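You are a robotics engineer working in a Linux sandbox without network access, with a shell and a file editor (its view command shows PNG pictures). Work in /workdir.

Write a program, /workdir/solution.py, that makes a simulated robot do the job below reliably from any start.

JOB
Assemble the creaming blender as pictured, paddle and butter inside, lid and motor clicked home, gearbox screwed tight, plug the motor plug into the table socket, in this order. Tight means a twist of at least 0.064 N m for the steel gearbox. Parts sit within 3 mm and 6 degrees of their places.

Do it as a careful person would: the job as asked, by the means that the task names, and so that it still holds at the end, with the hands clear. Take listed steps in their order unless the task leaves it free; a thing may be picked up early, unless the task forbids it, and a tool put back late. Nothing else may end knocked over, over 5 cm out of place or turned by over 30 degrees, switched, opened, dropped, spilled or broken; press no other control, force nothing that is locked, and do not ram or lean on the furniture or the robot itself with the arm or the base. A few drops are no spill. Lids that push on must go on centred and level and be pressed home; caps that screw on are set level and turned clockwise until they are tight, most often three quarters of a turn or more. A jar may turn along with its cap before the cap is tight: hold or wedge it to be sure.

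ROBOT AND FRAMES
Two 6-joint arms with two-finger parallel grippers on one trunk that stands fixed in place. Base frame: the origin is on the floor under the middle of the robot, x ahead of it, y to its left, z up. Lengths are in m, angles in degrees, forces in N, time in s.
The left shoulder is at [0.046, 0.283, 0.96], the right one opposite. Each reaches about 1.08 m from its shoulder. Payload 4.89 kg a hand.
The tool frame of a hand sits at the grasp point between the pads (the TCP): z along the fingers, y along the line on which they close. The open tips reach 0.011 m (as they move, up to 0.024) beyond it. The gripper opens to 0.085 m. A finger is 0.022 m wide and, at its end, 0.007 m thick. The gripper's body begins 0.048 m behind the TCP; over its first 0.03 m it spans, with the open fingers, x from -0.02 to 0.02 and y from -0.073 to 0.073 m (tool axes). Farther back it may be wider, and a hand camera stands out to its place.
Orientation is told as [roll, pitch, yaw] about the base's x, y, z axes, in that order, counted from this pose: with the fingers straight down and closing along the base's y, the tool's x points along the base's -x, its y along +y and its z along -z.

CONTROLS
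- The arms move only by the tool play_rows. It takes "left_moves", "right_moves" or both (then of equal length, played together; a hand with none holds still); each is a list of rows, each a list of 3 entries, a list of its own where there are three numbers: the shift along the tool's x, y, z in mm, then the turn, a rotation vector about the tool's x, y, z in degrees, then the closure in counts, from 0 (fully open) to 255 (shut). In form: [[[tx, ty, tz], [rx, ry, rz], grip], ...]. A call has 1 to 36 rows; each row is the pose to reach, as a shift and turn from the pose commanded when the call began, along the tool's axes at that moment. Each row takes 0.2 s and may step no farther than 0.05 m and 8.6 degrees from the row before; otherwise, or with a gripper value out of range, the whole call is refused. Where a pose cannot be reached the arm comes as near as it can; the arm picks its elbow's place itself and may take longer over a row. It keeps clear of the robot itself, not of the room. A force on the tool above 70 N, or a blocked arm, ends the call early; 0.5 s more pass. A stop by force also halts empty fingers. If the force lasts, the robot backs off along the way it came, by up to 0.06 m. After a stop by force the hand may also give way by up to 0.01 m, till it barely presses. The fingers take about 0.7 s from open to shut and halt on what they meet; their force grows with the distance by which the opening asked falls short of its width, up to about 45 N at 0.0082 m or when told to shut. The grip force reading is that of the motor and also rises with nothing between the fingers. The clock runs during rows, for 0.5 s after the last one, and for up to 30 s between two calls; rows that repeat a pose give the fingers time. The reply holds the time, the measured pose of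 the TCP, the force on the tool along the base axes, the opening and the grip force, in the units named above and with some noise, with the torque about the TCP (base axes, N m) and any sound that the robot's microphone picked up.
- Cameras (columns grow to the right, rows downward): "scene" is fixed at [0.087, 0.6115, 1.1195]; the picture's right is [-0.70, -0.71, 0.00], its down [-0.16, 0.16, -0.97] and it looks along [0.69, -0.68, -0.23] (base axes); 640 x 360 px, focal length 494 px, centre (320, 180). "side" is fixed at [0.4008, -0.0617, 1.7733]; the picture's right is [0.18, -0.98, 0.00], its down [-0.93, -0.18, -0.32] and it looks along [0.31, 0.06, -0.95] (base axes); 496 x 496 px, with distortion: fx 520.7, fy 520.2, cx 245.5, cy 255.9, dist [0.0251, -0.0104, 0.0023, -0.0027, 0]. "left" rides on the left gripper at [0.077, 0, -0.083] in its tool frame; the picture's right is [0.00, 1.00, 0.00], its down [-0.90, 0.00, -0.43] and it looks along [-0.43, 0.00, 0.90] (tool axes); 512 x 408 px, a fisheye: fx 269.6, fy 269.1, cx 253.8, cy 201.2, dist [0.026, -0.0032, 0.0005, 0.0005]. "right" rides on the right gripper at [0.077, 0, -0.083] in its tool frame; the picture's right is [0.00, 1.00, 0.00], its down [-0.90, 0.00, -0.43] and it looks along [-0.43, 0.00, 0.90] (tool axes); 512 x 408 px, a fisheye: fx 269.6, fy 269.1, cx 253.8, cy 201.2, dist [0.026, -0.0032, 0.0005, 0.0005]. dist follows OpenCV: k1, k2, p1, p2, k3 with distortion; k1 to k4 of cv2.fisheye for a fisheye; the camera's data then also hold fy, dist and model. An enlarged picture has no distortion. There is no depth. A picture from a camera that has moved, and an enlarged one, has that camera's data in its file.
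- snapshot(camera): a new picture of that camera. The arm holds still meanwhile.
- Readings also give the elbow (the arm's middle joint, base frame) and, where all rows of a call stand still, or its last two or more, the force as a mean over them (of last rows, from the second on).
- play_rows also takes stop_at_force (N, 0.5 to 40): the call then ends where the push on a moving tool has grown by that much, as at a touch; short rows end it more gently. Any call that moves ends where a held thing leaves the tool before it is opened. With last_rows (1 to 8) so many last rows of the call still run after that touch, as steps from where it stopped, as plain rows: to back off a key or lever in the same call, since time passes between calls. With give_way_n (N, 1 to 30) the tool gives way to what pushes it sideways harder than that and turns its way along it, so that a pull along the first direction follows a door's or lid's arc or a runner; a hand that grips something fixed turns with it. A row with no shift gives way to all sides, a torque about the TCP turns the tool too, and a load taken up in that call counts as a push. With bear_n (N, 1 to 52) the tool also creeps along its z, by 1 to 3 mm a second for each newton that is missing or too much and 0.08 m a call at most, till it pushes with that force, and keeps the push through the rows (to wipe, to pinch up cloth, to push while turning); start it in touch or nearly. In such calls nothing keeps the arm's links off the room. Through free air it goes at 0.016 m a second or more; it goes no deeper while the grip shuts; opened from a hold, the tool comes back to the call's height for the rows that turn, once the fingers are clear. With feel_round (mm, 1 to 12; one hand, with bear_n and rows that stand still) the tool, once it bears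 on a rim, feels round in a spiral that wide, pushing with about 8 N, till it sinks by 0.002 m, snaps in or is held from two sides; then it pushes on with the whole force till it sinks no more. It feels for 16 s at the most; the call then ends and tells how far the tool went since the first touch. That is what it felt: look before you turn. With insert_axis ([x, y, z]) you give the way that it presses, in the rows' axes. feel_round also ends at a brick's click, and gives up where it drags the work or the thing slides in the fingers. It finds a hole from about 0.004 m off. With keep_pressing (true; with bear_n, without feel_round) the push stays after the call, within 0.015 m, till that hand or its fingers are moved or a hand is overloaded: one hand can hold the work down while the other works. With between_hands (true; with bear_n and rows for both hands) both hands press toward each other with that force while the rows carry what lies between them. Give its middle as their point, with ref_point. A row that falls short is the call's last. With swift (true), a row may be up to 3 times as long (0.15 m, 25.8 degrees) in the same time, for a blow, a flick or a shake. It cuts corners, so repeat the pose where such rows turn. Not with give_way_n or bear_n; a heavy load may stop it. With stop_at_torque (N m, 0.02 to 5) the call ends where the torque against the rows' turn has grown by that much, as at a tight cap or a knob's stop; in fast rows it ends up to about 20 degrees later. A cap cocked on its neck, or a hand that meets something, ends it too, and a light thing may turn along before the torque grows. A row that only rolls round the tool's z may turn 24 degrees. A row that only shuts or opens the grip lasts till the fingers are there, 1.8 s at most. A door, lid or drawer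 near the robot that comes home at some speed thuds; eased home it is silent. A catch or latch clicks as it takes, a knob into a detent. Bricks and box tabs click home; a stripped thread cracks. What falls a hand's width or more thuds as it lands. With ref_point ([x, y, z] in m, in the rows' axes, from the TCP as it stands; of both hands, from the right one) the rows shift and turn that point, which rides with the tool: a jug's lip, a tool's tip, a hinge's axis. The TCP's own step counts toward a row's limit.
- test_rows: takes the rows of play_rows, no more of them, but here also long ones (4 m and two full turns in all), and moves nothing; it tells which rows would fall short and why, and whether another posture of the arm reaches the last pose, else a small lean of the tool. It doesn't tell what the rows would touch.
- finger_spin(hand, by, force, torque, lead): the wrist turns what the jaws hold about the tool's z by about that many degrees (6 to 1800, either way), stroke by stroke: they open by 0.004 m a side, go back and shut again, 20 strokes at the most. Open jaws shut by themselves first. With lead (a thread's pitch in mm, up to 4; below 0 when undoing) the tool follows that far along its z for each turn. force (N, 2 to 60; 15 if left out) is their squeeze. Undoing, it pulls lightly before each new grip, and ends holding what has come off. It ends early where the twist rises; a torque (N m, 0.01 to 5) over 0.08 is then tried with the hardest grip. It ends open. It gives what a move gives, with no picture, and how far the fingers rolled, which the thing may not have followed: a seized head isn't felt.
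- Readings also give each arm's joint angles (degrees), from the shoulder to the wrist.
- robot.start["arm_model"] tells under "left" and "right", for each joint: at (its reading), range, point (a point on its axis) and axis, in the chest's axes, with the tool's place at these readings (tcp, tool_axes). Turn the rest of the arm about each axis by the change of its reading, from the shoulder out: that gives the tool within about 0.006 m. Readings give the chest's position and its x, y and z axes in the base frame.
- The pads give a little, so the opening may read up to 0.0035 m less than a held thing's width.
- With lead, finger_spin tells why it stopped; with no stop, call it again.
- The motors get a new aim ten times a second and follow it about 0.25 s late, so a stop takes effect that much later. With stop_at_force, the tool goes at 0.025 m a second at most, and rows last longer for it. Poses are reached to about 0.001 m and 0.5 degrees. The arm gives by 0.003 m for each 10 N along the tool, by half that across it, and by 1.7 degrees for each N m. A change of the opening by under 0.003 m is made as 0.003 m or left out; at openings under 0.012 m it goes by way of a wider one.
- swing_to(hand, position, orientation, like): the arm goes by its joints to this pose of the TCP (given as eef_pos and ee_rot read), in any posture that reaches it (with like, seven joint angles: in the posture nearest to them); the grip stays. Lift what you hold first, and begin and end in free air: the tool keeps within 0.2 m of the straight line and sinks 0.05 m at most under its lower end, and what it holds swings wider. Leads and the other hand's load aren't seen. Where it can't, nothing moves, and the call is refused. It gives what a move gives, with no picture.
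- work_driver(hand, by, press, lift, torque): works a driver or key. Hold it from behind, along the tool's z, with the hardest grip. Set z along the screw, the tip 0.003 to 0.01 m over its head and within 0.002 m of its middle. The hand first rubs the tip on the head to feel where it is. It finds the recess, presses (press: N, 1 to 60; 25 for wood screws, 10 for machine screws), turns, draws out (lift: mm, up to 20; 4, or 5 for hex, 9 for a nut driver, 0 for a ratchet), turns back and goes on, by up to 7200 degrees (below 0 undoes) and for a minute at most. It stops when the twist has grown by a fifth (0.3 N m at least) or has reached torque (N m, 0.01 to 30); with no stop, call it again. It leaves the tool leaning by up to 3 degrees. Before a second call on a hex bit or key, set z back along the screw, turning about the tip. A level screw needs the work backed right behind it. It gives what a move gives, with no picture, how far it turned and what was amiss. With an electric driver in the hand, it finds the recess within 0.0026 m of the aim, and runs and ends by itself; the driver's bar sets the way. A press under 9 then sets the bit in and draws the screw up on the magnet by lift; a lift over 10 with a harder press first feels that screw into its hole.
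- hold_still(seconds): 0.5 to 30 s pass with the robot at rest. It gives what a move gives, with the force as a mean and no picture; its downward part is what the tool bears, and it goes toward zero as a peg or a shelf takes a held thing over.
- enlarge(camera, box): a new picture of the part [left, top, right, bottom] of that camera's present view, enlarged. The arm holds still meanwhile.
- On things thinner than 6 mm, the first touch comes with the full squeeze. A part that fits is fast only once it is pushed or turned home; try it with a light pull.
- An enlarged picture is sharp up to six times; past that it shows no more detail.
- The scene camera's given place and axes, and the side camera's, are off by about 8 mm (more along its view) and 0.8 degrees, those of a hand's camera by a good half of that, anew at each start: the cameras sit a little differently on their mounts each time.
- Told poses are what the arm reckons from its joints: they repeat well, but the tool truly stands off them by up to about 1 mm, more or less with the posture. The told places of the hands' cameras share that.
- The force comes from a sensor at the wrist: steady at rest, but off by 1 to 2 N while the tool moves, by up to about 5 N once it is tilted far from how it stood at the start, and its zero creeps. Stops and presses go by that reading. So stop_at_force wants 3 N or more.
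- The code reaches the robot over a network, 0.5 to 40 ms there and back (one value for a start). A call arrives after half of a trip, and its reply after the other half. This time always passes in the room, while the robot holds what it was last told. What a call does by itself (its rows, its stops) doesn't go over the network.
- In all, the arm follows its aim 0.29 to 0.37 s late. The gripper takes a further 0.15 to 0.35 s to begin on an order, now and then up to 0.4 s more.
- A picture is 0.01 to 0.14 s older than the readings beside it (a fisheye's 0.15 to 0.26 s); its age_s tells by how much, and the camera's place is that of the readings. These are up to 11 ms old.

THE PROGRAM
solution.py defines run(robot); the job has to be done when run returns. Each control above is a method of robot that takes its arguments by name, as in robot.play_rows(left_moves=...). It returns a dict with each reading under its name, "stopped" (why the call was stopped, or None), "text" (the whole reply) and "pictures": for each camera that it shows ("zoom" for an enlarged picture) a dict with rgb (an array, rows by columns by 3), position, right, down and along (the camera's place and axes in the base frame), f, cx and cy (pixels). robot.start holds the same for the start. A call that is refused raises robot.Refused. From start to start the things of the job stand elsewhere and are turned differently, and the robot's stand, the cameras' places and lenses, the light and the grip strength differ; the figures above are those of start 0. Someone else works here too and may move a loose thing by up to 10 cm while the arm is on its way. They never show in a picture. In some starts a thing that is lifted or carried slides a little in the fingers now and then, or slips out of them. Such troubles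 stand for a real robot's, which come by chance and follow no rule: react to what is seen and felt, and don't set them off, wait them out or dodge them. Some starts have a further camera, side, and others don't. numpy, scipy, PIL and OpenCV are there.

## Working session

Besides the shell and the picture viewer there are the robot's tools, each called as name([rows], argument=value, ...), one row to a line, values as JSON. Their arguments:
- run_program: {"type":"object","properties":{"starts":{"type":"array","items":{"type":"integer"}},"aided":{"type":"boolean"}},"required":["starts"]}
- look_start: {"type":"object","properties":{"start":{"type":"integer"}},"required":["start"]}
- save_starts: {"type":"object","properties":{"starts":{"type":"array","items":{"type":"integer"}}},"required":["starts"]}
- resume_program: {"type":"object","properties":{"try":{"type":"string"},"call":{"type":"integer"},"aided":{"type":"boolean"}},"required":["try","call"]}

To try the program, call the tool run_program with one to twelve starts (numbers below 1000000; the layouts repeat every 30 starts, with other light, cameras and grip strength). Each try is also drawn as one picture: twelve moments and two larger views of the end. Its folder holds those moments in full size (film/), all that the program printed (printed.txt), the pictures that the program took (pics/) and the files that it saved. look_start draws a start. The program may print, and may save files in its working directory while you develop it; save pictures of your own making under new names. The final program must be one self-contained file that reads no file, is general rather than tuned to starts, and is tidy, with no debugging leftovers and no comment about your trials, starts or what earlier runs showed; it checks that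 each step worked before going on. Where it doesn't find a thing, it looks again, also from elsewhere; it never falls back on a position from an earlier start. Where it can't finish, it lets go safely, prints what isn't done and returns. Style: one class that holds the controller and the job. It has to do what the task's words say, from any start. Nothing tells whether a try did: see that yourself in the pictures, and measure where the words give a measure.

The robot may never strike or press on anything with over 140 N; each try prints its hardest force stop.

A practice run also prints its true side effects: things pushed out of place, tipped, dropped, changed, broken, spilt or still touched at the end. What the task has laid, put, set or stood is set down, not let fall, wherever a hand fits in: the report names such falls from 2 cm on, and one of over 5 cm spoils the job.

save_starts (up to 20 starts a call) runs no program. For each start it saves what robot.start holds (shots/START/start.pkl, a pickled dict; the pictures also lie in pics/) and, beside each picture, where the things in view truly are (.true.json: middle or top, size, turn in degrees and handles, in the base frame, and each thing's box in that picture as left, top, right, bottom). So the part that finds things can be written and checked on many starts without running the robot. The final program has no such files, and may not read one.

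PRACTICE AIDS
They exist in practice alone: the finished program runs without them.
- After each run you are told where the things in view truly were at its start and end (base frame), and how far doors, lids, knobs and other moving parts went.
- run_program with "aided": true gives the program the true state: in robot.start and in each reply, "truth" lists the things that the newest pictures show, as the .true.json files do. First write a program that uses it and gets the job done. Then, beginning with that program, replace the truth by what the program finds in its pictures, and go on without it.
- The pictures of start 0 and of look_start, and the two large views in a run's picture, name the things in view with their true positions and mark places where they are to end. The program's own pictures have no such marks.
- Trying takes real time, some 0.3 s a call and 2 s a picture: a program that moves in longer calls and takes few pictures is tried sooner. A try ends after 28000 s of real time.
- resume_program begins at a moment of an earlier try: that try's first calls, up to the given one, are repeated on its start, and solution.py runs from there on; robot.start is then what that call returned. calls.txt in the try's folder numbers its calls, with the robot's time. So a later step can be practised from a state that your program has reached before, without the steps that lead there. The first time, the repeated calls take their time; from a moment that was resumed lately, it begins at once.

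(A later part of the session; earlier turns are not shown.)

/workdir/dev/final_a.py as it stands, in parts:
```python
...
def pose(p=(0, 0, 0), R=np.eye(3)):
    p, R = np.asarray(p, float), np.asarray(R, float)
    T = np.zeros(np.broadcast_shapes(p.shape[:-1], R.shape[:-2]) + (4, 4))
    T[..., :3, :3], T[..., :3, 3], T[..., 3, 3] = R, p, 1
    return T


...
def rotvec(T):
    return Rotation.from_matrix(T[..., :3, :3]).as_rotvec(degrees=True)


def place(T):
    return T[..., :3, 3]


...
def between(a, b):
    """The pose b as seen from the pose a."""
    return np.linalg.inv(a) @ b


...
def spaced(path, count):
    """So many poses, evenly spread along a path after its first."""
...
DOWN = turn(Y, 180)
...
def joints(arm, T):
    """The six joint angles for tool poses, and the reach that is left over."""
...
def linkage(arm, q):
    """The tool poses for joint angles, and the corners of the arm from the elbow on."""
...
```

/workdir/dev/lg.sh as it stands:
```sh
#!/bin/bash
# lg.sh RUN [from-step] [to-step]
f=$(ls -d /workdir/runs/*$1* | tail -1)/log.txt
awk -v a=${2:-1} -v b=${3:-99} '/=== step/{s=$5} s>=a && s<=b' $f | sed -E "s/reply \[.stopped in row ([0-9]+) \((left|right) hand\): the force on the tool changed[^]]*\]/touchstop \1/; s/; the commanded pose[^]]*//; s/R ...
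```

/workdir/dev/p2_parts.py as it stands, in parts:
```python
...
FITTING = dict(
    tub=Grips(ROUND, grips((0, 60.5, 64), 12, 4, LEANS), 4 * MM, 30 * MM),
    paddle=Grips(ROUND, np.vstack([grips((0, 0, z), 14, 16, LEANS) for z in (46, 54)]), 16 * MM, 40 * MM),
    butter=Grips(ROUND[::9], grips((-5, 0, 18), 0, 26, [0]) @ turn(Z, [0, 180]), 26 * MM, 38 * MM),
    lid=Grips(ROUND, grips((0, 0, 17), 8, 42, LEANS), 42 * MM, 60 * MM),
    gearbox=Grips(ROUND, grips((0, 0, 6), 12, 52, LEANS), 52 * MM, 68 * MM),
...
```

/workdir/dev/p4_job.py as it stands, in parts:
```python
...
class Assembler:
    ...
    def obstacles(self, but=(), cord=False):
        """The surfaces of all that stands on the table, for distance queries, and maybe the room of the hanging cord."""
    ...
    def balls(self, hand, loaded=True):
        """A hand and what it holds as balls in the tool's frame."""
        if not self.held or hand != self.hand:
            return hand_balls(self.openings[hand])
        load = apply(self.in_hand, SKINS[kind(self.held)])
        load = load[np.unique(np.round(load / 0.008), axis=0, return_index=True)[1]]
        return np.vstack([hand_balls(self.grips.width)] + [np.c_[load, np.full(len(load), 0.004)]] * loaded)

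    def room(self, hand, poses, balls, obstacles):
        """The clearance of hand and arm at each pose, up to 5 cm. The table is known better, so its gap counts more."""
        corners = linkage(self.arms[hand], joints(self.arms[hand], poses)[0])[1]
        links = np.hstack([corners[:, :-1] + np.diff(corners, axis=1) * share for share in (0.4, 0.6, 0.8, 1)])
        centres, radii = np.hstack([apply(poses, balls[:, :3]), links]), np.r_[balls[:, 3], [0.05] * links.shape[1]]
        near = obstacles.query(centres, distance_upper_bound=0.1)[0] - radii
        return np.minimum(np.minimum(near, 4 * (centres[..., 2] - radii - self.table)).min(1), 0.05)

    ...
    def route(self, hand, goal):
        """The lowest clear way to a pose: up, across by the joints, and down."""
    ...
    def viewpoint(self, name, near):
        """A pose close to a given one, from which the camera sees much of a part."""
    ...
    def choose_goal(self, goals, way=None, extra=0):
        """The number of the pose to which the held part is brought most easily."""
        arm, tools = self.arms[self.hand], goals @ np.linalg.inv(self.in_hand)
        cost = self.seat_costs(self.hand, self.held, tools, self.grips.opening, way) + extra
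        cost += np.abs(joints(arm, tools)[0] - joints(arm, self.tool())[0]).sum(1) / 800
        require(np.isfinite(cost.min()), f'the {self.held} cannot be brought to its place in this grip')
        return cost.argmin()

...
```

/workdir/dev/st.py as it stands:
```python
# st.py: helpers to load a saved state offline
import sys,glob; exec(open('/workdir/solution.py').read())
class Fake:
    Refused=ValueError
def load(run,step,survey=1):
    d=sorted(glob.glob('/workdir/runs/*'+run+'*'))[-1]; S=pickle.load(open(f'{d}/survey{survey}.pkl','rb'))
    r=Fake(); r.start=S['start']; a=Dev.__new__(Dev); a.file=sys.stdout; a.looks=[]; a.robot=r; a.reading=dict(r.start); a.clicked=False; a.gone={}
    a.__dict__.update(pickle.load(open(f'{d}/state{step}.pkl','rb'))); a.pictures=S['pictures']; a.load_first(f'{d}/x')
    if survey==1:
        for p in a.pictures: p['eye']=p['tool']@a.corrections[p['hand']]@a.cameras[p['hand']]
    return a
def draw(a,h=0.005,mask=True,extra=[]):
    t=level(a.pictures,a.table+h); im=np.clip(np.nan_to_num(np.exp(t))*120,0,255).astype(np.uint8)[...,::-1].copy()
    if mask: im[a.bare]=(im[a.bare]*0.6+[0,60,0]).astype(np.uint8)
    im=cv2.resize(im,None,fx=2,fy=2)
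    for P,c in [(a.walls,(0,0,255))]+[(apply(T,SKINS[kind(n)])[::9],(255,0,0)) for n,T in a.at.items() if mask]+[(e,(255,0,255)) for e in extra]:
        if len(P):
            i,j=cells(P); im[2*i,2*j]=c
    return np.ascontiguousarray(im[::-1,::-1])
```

View /workdir/runs/032_start1057/film.png

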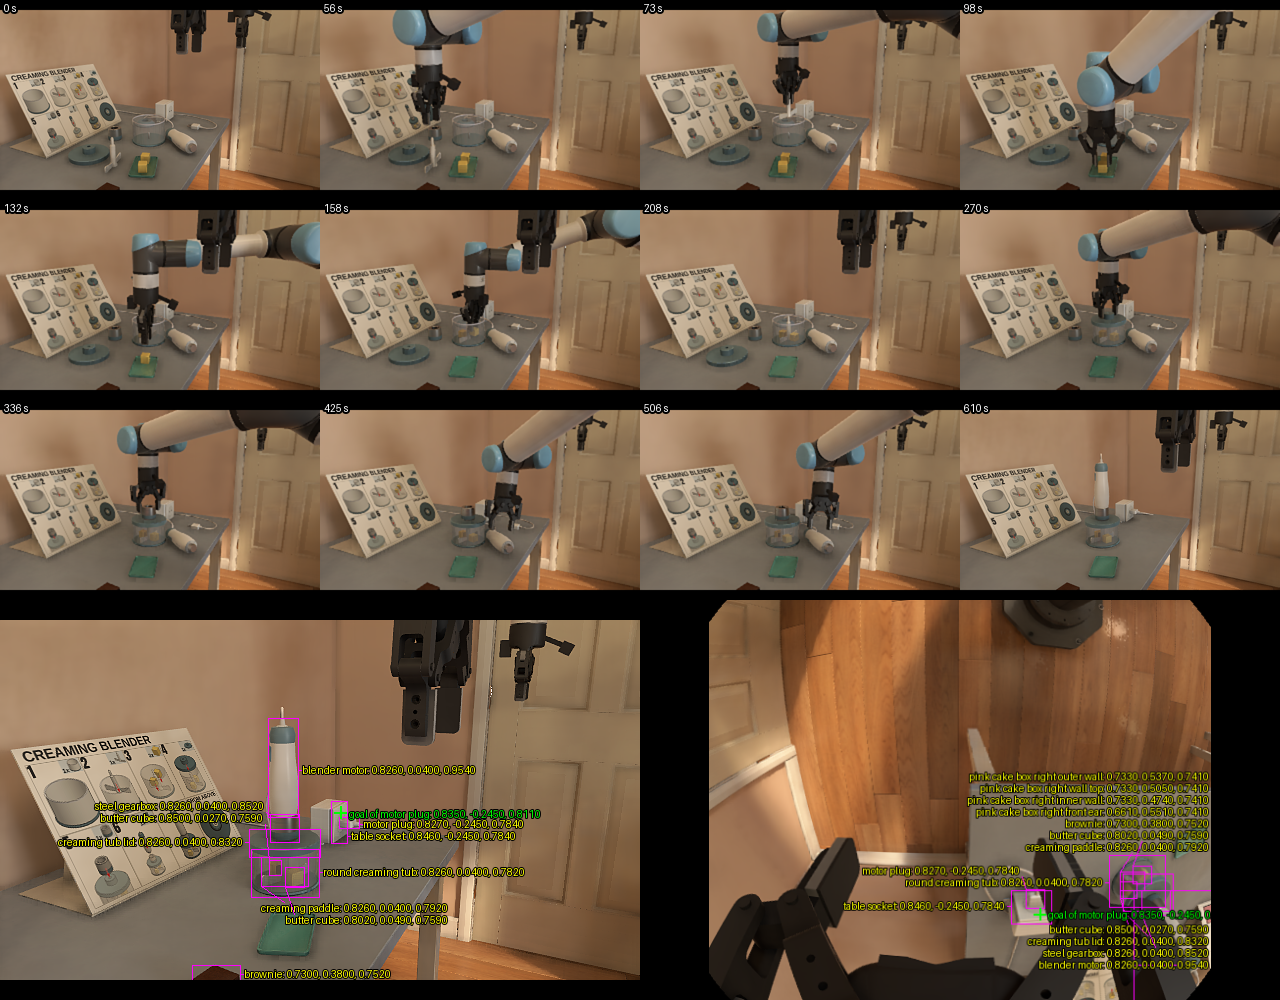

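```bash
cd /workdir; python3 dev/lk.py 032_start1057 165,167,204,239; cp /tmp/a.png /tmp/b.png; cat > /tmp/t.py <<'E'
exec(open('/workdir/dev/st.py').read())
a=load('032_start1057',8); L=pickle.load(open('/workdir/runs/032_start1057/looks.pkl','rb'))
for c in (165,204):
    l=[l for l in L if l['call']==c][0]; a.hand='left'; a.held='motor'; a.grips=FITTING['motor']; a.in_hand=between(l['pic']['tool'],l['T']); a.openings['left']=0.038
    T=l['pic']['tool']; a.reading['left_eef_pos']=place(T); a.reading['left_ee_rot']=Rotation.from_matrix((T@np.linalg.inv(DOWN))[:3,:3]).as_euler('xyz',degrees=True)
    seats=a.seats('motor'); k=a.choose_goal(a.at['tub']@seats,-Z); aim=pose(0.028*Z)@a.at['tub']@seats[k]@np.linalg.inv(a.in_hand); V=a.viewpoint('gearbox',aim)
    for name,P in (('now',T),('aim',aim),('view',V)):
        q=joints(a.arms['left'],P)[0]; print(c,name,place(P),P[:3,2].round(2),q.round(),linkage(a.arms['left'],q)[1].round(3).tolist())
    R=spaced(a.route('left',V),12); print(np.round(a.room('left',R,a.balls('left'),a.obstacles())*1e3))
print(a.arms['left'])
E
python3 /tmp/t.py
```

```text
Traceback (most recent call last):
  File "/tmp/t.py", line 6, in <module>
    seats=a.seats('motor'); k=a.choose_goal(a.at['tub']@seats,-Z); aim=pose(0.028*Z)@a.at['tub']@seats[k]@np.linalg.inv(a.in_hand); V=a.viewpoint('gearbox',aim)
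                              ~~~~~~~~~~~~~^^^^^^^^^^^^^^^^^^^^^^
  File "<string>", line 1165, in choose_goal
  File "<string>", line 725, in require
RuntimeError: the motor cannot be brought to its place in this grip
```

View /tmp/b.png

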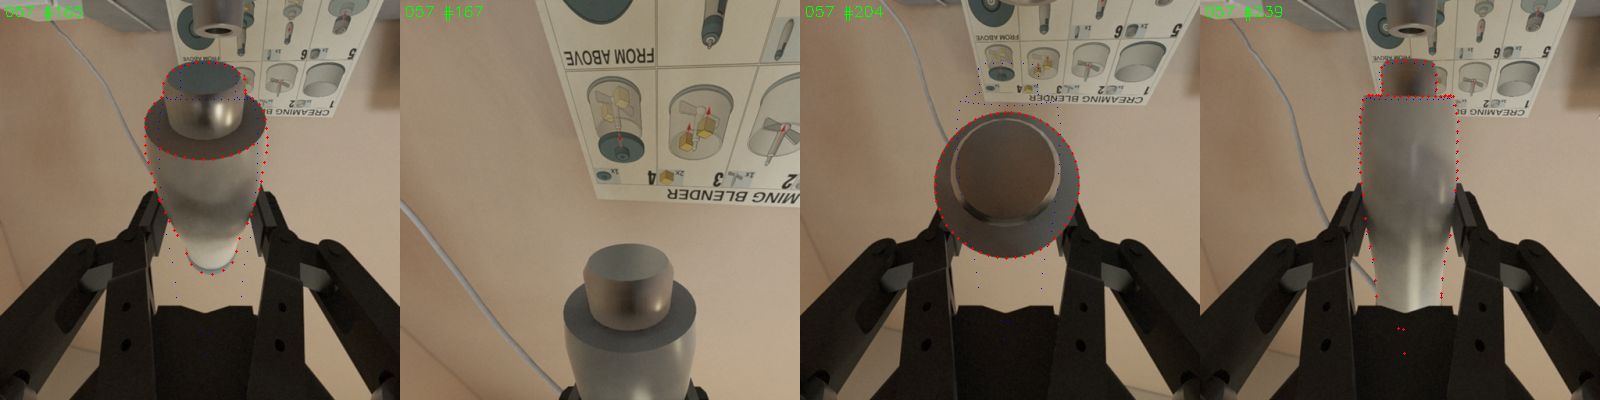

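```bash
cd /workdir; python3 - <<'E'
s=open('/tmp/t.py').read()
s=s.replace("k=a.choose_goal(a.at['tub']@seats,-Z);","k=np.argmin([np.linalg.norm(rotvec(between(T,a.at['tub']@S@np.linalg.inv(a.in_hand)))) for S in seats]);")
s=s.replace("print(a.arms['left'])","")
open('/tmp/t.py','w').write(s)
E
python3 /tmp/t.py; grep -h "held motor" runs/0{18,24,32}*/log.txt | sed -E 's/.*moved \[ *([^]]*)\] \[ *([^]]*)\].*/\1 | \2/' | awk '{ if ($6>3 || $6<-3 || $3>4) print }'; grep -h "held \(gearbox\|lid\|plug\|paddle\)" runs/0{18,24,32}*/log.txt | sed -E 's/.*held ([a-z]+) .*moved \[ *([^]]*)\] \[ *([^]]*)\].*/\2 | \3 \1/' | awk '{ if ($6>5 || $6<-5 || $3>4|| $3<-4) print }'
```

```text
165 now [0.6735 0.0439 1.0036] [ 0.97 -0.17 -0.17] [ 26.  40. 110. 230. 106.   3.] [[0.305, 0.3, 1.286], [0.482, 0.213, 0.947], [0.423, 0.092, 0.947], [0.439, 0.085, 1.045]]
165 aim [0.7966 0.0215 0.9659] [ 0.92 -0.17  0.35] [ 23.  71.  70. 252. 102.  -5.] [[0.432, 0.265, 1.095], [0.657, 0.172, 0.788], [0.606, 0.048, 0.788], [0.573, 0.062, 0.882]]
165 view [0.7966 0.0215 1.0059] [ 0.92 -0.17  0.35] [ 23.  67.  72. 250. 102.  -5.] [[0.422, 0.27, 1.126], [0.657, 0.172, 0.828], [0.606, 0.048, 0.828], [0.573, 0.062, 0.922]]
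[50. 50. 50. 50. 50. 50. 50. 50. 50. 50. 43. 32.]
204 now [0.7233 0.0421 1.0036] [ 0.98 -0.17 -0.09] [ 24.  46. 102. 232. 104.   1.] [[0.339, 0.296, 1.256], [0.532, 0.211, 0.926], [0.477, 0.088, 0.926], [0.486, 0.084, 1.026]]
204 aim [0.7948 0.0218 0.9596] [ 0.67 -0.11  0.73] [ 22.  92.  34. 264.  98.  -8.] [[0.455, 0.264, 0.946], [0.75, 0.147, 0.715], [0.7, 0.022, 0.715], [0.632, 0.05, 0.783]]
204 view [0.7948 0.0218 0.9596] [ 0.67 -0.11  0.73] [ 22.  92.  34. 264.  98.  -8.] [[0.455, 0.264, 0.946], [0.75, 0.147, 0.715], [0.7, 0.022, 0.715], [0.632, 0.05, 0.783]]
[  50.   50.   50.   50.   50.   41.   17.   -4.  -14.  -37. -166. -295.]
-5.   0.6  8.9 | 0.2 21.1 -0.2
-1.9  0.2  8.  | -0.1 18.9  0.8
0.3 0.3 3.9 | 0.1  3.9 -0.1
28.2 -0.5 16.1 | 0.1  0.3 -0.2
1.  0.2 5.5 | -0.1  4.4  0.6
1.8 -0.   3.6 | -0.2  3.4  0.4
3.4  0.3 12.6 | -0.  30.3 -0.4
9.3  0.1 20.1 | 0.1 51.9  0.3
0.2  0.5 33.1 | 0.2 1.8 0.  gearbox
3.1 -0.2  6.3 | 0.6  2.2 -0.3 plug
0.9 0.1 6.1 | -0.1 -0.2 -0.  gearbox
```

```bash
cd /workdir; dev/lg.sh 032_start1091 0 0 | grep "paddle\|survey"; echo; dev/lg.sh 032_start1036 0 9 | grep -v "detect \(holder\|plug\|socket\|lid\|gear\|motor\|butter\)" | grep "detect\|measure\|held\|!!!\|===" | cut -c1-120 | head -70
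```

```text
#19 survey 12
#19 detect paddle 42 [0.3 0.3 0.26 0.25] 0 0
#19 !!! ('not found: paddle')
#38 survey 12
#38 detect paddle 60 [0.36 0.28 0.27 0.27] 15 0

#0 === step 0 find the parts
#19 detect tub 6 [0.36 0.09 0.09 0.08] 0 0
#19 detect paddle 45 [0.33 0.24 0.24 0.23] 0 0
#19 !!! ('not found: paddle')
#38 detect tub 6 [0.35 0.1 0.09 0.09] 0 0
#38 detect paddle 56 [0.34 0.27 0.24 0.24] 3 0
#57 detect tub 6 [0.34 0.34 0.33 0.09] 0 0
#57 detect paddle 42 [0.33 0.26 0.25 0.24] 0 0
#57 === step 1 make room
#57 === step 2 fit the paddle
#59 measure paddle q 0.48 moved [0.9 -0.3 0.5] [0 0. 0.2] ERR [-0.2 -0.2 -1.2] tilt 0.0/0
#65 held paddle q 0.41 moved [-0.2 0.2 0.8] [-0.1 0.7 0. ] ERR [0.1 -0.2 -1.8] tilt 0.5/0
#67 measure tub q 0.35 moved [1.6 -1.4 -1.2] [0. 0. -0.] ERR [0.7 0.1 -3.2] tilt 0.0/0
#70 detect tub 20 [0.21 0.1 0.09 0.09] 0 0
#70 !!! ('the tub is not where it was')
#72 held paddle q 0.44 moved [-0.1 0. -0.1] [0.1 0.1 -0.1] ERR [-0.2 -0.3 -1.2] tilt 0.2/1
#96 detect tub 8 [0.29 0.29 0.09 0.07] 0 0
#96 detect paddle 51 [0.29 0.24 0.22 0.2 ] 0 0
#98 measure paddle q 0.45 moved [0.2 0.1 0.6] [0 0. -0.1] ERR [0.1 -0.3 -0.6] tilt 0.2/0
#104 held paddle q 0.31 moved [-0.2 0.3 1.2] [0.2 0.9 -0.1] ERR [-0.4 0.1 -1.6] tilt 0.8/1
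#104 !!! ('the paddle lies askew in the fingers')
#106 held paddle q 0.41 moved [-0.1 0.2 1.4] [0.2 0.7 0 ] ERR [-0.6 0. -1.8] tilt 1.0/0
#130 detect tub 6 [0.36 0.09 0.09 0.08] 0 0
#130 detect paddle 58 [0.34 0.29 0.27 0.24] 0 0
#132 measure paddle q 0.42 moved [0.9 -0.4 0.5] [0. 0. 0.2] ERR [0.1 0 -1.4] tilt 0.0/0
#138 held paddle q 0.41 moved [0.6 0.1 0.3] [0.1 1.1 0.3] ERR [0.6 -0.5 -1.3] tilt 1.5/1
#140 measure tub q 0.35 moved [1.6 -1.7 -1. ] [0. 0. -0.] ERR [0.7 -0.2 -3.1] tilt 0.0/0
#143 detect tub 20 [0.24 0.1 0.09 0.07] 0 0
#143 !!! ('the tub is not where it was')
#145 held paddle q 0.43 moved [0.1 -0.2 0.2] [0 0. 0.1] ERR [0.4 0.1 -1.3] tilt 0.4/1
#169 detect tub 6 [0.35 0.09 0.08 0.08] 0 0
#169 detect paddle 58 [0.34 0.28 0.27 0.25] 0 0
#171 measure paddle q 0.47 moved [0.7 -0.5 0.6] [0. 0. -0.8] ERR [0.3 -0.5 -1.4] tilt 0.0/0
#177 held paddle q 0.45 moved [0.8 0.3 0.6] [-0.2 0.9 0.3] ERR [0. -0.2 -1.5] tilt 0.8/0
#179 measure tub q 0.38 moved [1.6 -1.2 -0.7] [0. 0. -0.] ERR [0.5 0.1 -2.7] tilt 0.0/0
#181 held paddle q 0.49 moved [-0.2 -0.1 -0.1] [0 0 -0.] ERR [-0.2 -0.1 -1.4] tilt 0.4/1
#181 measure tub q 0.37 moved [0.1 -0.4 -0.4] [0. 0. 0.] ERR [0.6 -0.3 -3.2] tilt 0.0/0
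#183 held paddle q 0.39 moved [-0.3 0. 0.1] [0 0.1 0 ] ERR [0.9 -0.5 -1.5] tilt 0.3/1
#185 measure tub q 0.36 moved [0.1 0 -0.4] [0. 0. -0.] ERR [0.6 0. -3.1] tilt 0.0/0
#188 detect tub 20 [0.39 0.1 0.1 0.09] 0 0
#190 held paddle q 0.51 moved [0.4 -0.2 0 ] [0. -0.1 0. ] ERR [0.2 -0.1 -1.1] tilt 0.3/1
#190 measure tub q 0.39 moved [-0.2 -0.3 -0.1] [0. 0. 0.] ERR [0.3 -0.3 -3.2] tilt 0.0/0
#197 measure paddle q 0.48 moved [0.7 0.5 1. ] [0. 0. -0.2] ERR [1. 0.2 -2.8] tilt 0.0/0
#199 measure tub q 0.52 moved [-0.1 -0.6 1.7] [0 0 0.] ERR [0.9 -0.4 -0.5] tilt 0.0/0
#199 === step 3 add the first butter cube
#201 measure butter 1 q 0.74 moved [1.6 -1. 1.2] [0 0 -0.2] ERR [0.5 -0.1 0. ] tilt 0.0/0
#208 held butter 1 q 0.70 moved [-0.5 -0.2 0.3] [-0.3 -2.1 -0.1] ERR [-0.1 -0.5 0.2] tilt 2.2/0
#210 measure paddle q 0.55 moved [-0.3 0.6 0.3] [0. 0. -0.] ERR [0.6 0.3 -0.8] tilt 0.0/0
#212 held butter 1 q 0.65 moved [0 0.1 -0.7] [-0.5 -0.2 -0.2] ERR [-0.6 -0.2 -0.3] tilt 0.4/2
#212 measure paddle q 0.56 moved [0. -0.2 0.2] [0. 0. 0.] ERR [0.6 0.1 -0.6] tilt 0.0/0
#219 measure butter 1 q 0.63 moved [-0.1 2.4 0.7] [0. 0. 1.9] ERR [0.8 -0.2 0.1] tilt 0.0/0
#219 === step 4 add the second butter cube
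#222 measure butter 2 q 0.79 moved [1.2 -0.8 1.6] [0 0. -0.6] ERR [0. 0.4 -0.3] tilt 0.0/0
#229 held butter 2 q 0.67 moved [-0.4 -0.8 0.6] [0. 0.5 -0.1] ERR [-1.3 1.6 -0.7] tilt 0.7/0
#231 measure paddle q 0.52 moved [1.9 1.2 0. ] [0 0 1.5] ERR [-0.4 1.3 -0.6] tilt 0.0/0
#233 held butter 2 q 0.64 moved [-0.1 0.2 -0.4] [0.2 -1.8 -0.1] ERR [-0.7 1. 0 ] tilt 1.6/1
#233 measure paddle q 0.51 moved [-0.1 0.3 0.2] [0 0 0.] ERR [-0.5 1.6 -0.3] tilt 0.0/0
#240 measure butter 2 q 0.67 moved [-0.3 0.2 0.6] [0 0 -2.1] ERR [-0.4 0.7 0.3] tilt 0.0/0
#240 === step 5 click the lid on
#243 measure lid q 0.56 moved [1.6 -1.2 0.5] [0. 0. -0.] ERR [0.7 -0.6 -1.2] tilt 0.0/0
#249 held lid q 0.64 moved [0.4 0.2 0.3] [0.2 0.2 0. ] ERR [1.5 -0.3 -1.5] tilt 0.6/0
#251 measure tub q 0.40 moved [-1.3 -0.6 -0.9] [0. 0 0.] ERR [1.2 0 -0.7] tilt 0.0/0
#253 held lid q 0.62 moved [-0.5 0.2 0 ] [0. 0 0.] ERR [1.4 -0.3 -1.5] tilt 0.3/0
#261 measure lid q 0.57 moved [0.2 -0.3 0 ] [0 0. -0.] ERR [1.4 -0.3 -1.3] tilt 0.0/0
#261 === step 6 set the gearbox on
#263 measure gearbox q 0.69 moved [0. -0.4 0.5] [0. 0. 0.] ERR [-0.3 0.3 -0.3] tilt 0.0/0
#269 held gearbox q 0.75 moved [-0.4 0.1 0.8] [-0.1 0.5 0. ] ERR [0.6 -0.6 -0.8] tilt 0.4/0
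#271 measure lid q 0.63 moved [0.1 0 0 ] [0. 0. 0.] ERR [1.5 -0.3 -1.3] tilt 0.0/0
#273 held gearbox q 0.60 moved [-0.1 0.1 0 ] [0.1 0.1 0 ] ERR [0.5 -0.2 -0.5] tilt 0.3/0
#273 measure lid q 0.59 moved [-0.1 0.1 -0.1] [0 0. -0.] ERR [1.4 -0.2 -1.4] tilt 0.0/0
```

```bash
cd /workdir; wc -l dev/*.py; cat dev/build.sh
```

```text
    77 dev/base.py
    50 dev/cal.py
    21 dev/cam.py
    59 dev/dev.py
    12 dev/e1.py
    31 dev/e2.py
    29 dev/e3.py
    26 dev/e4.py
    22 dev/e5.py
    28 dev/e6.py
    46 dev/e7.py
    17 dev/e8.py
    14 dev/ev.py
  1568 dev/final_a.py
   104 dev/fit.py
    33 dev/kin.py
    21 dev/lay.py
    28 dev/lib.py
    19 dev/light.py
    15 dev/lk.py
    14 dev/m.py
    24 dev/mc.py
    17 dev/mkcache.py
   688 dev/old_p4.py
   148 dev/p1_geo.py
   194 dev/p2_parts.py
   352 dev/p3_see.py
   924 dev/p4_job.py
    25 dev/rp.py
    19 dev/st.py
    10 dev/sub.py
    20 dev/t1.py
    10 dev/t10.py
    16 dev/t11.py
    11 dev/t2.py
    14 dev/t3.py
    17 dev/t4.py
    25 dev/t5.py
    12 dev/t6.py
    14 dev/t7.py
    13 dev/t8.py
    17 dev/t9.py
    30 dev/tune.py
  4834 total
#!/bin/bash
# build.sh dev [state.pkl|-] [last step]  |  build.sh final
cd /workdir/dev
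if [ "$1" = final ]; then cat p1_geo.py p2_parts.py p3_see.py p4_job.py | grep -v '# DEV$' > ../solution.py
else r=None; [ -n "$2" ] && [ "$2" != - ] && r="'$(realpath ../runs/$2)'"; (cat p1_geo.py p2_parts.py p3_see.py p4_job.py dev.py; echo "RESUME=$r; LAST=${3:-99}") > ../solution.py; fi
python3 -m py_compile ../solution.py && wc -l ../solution.py
```

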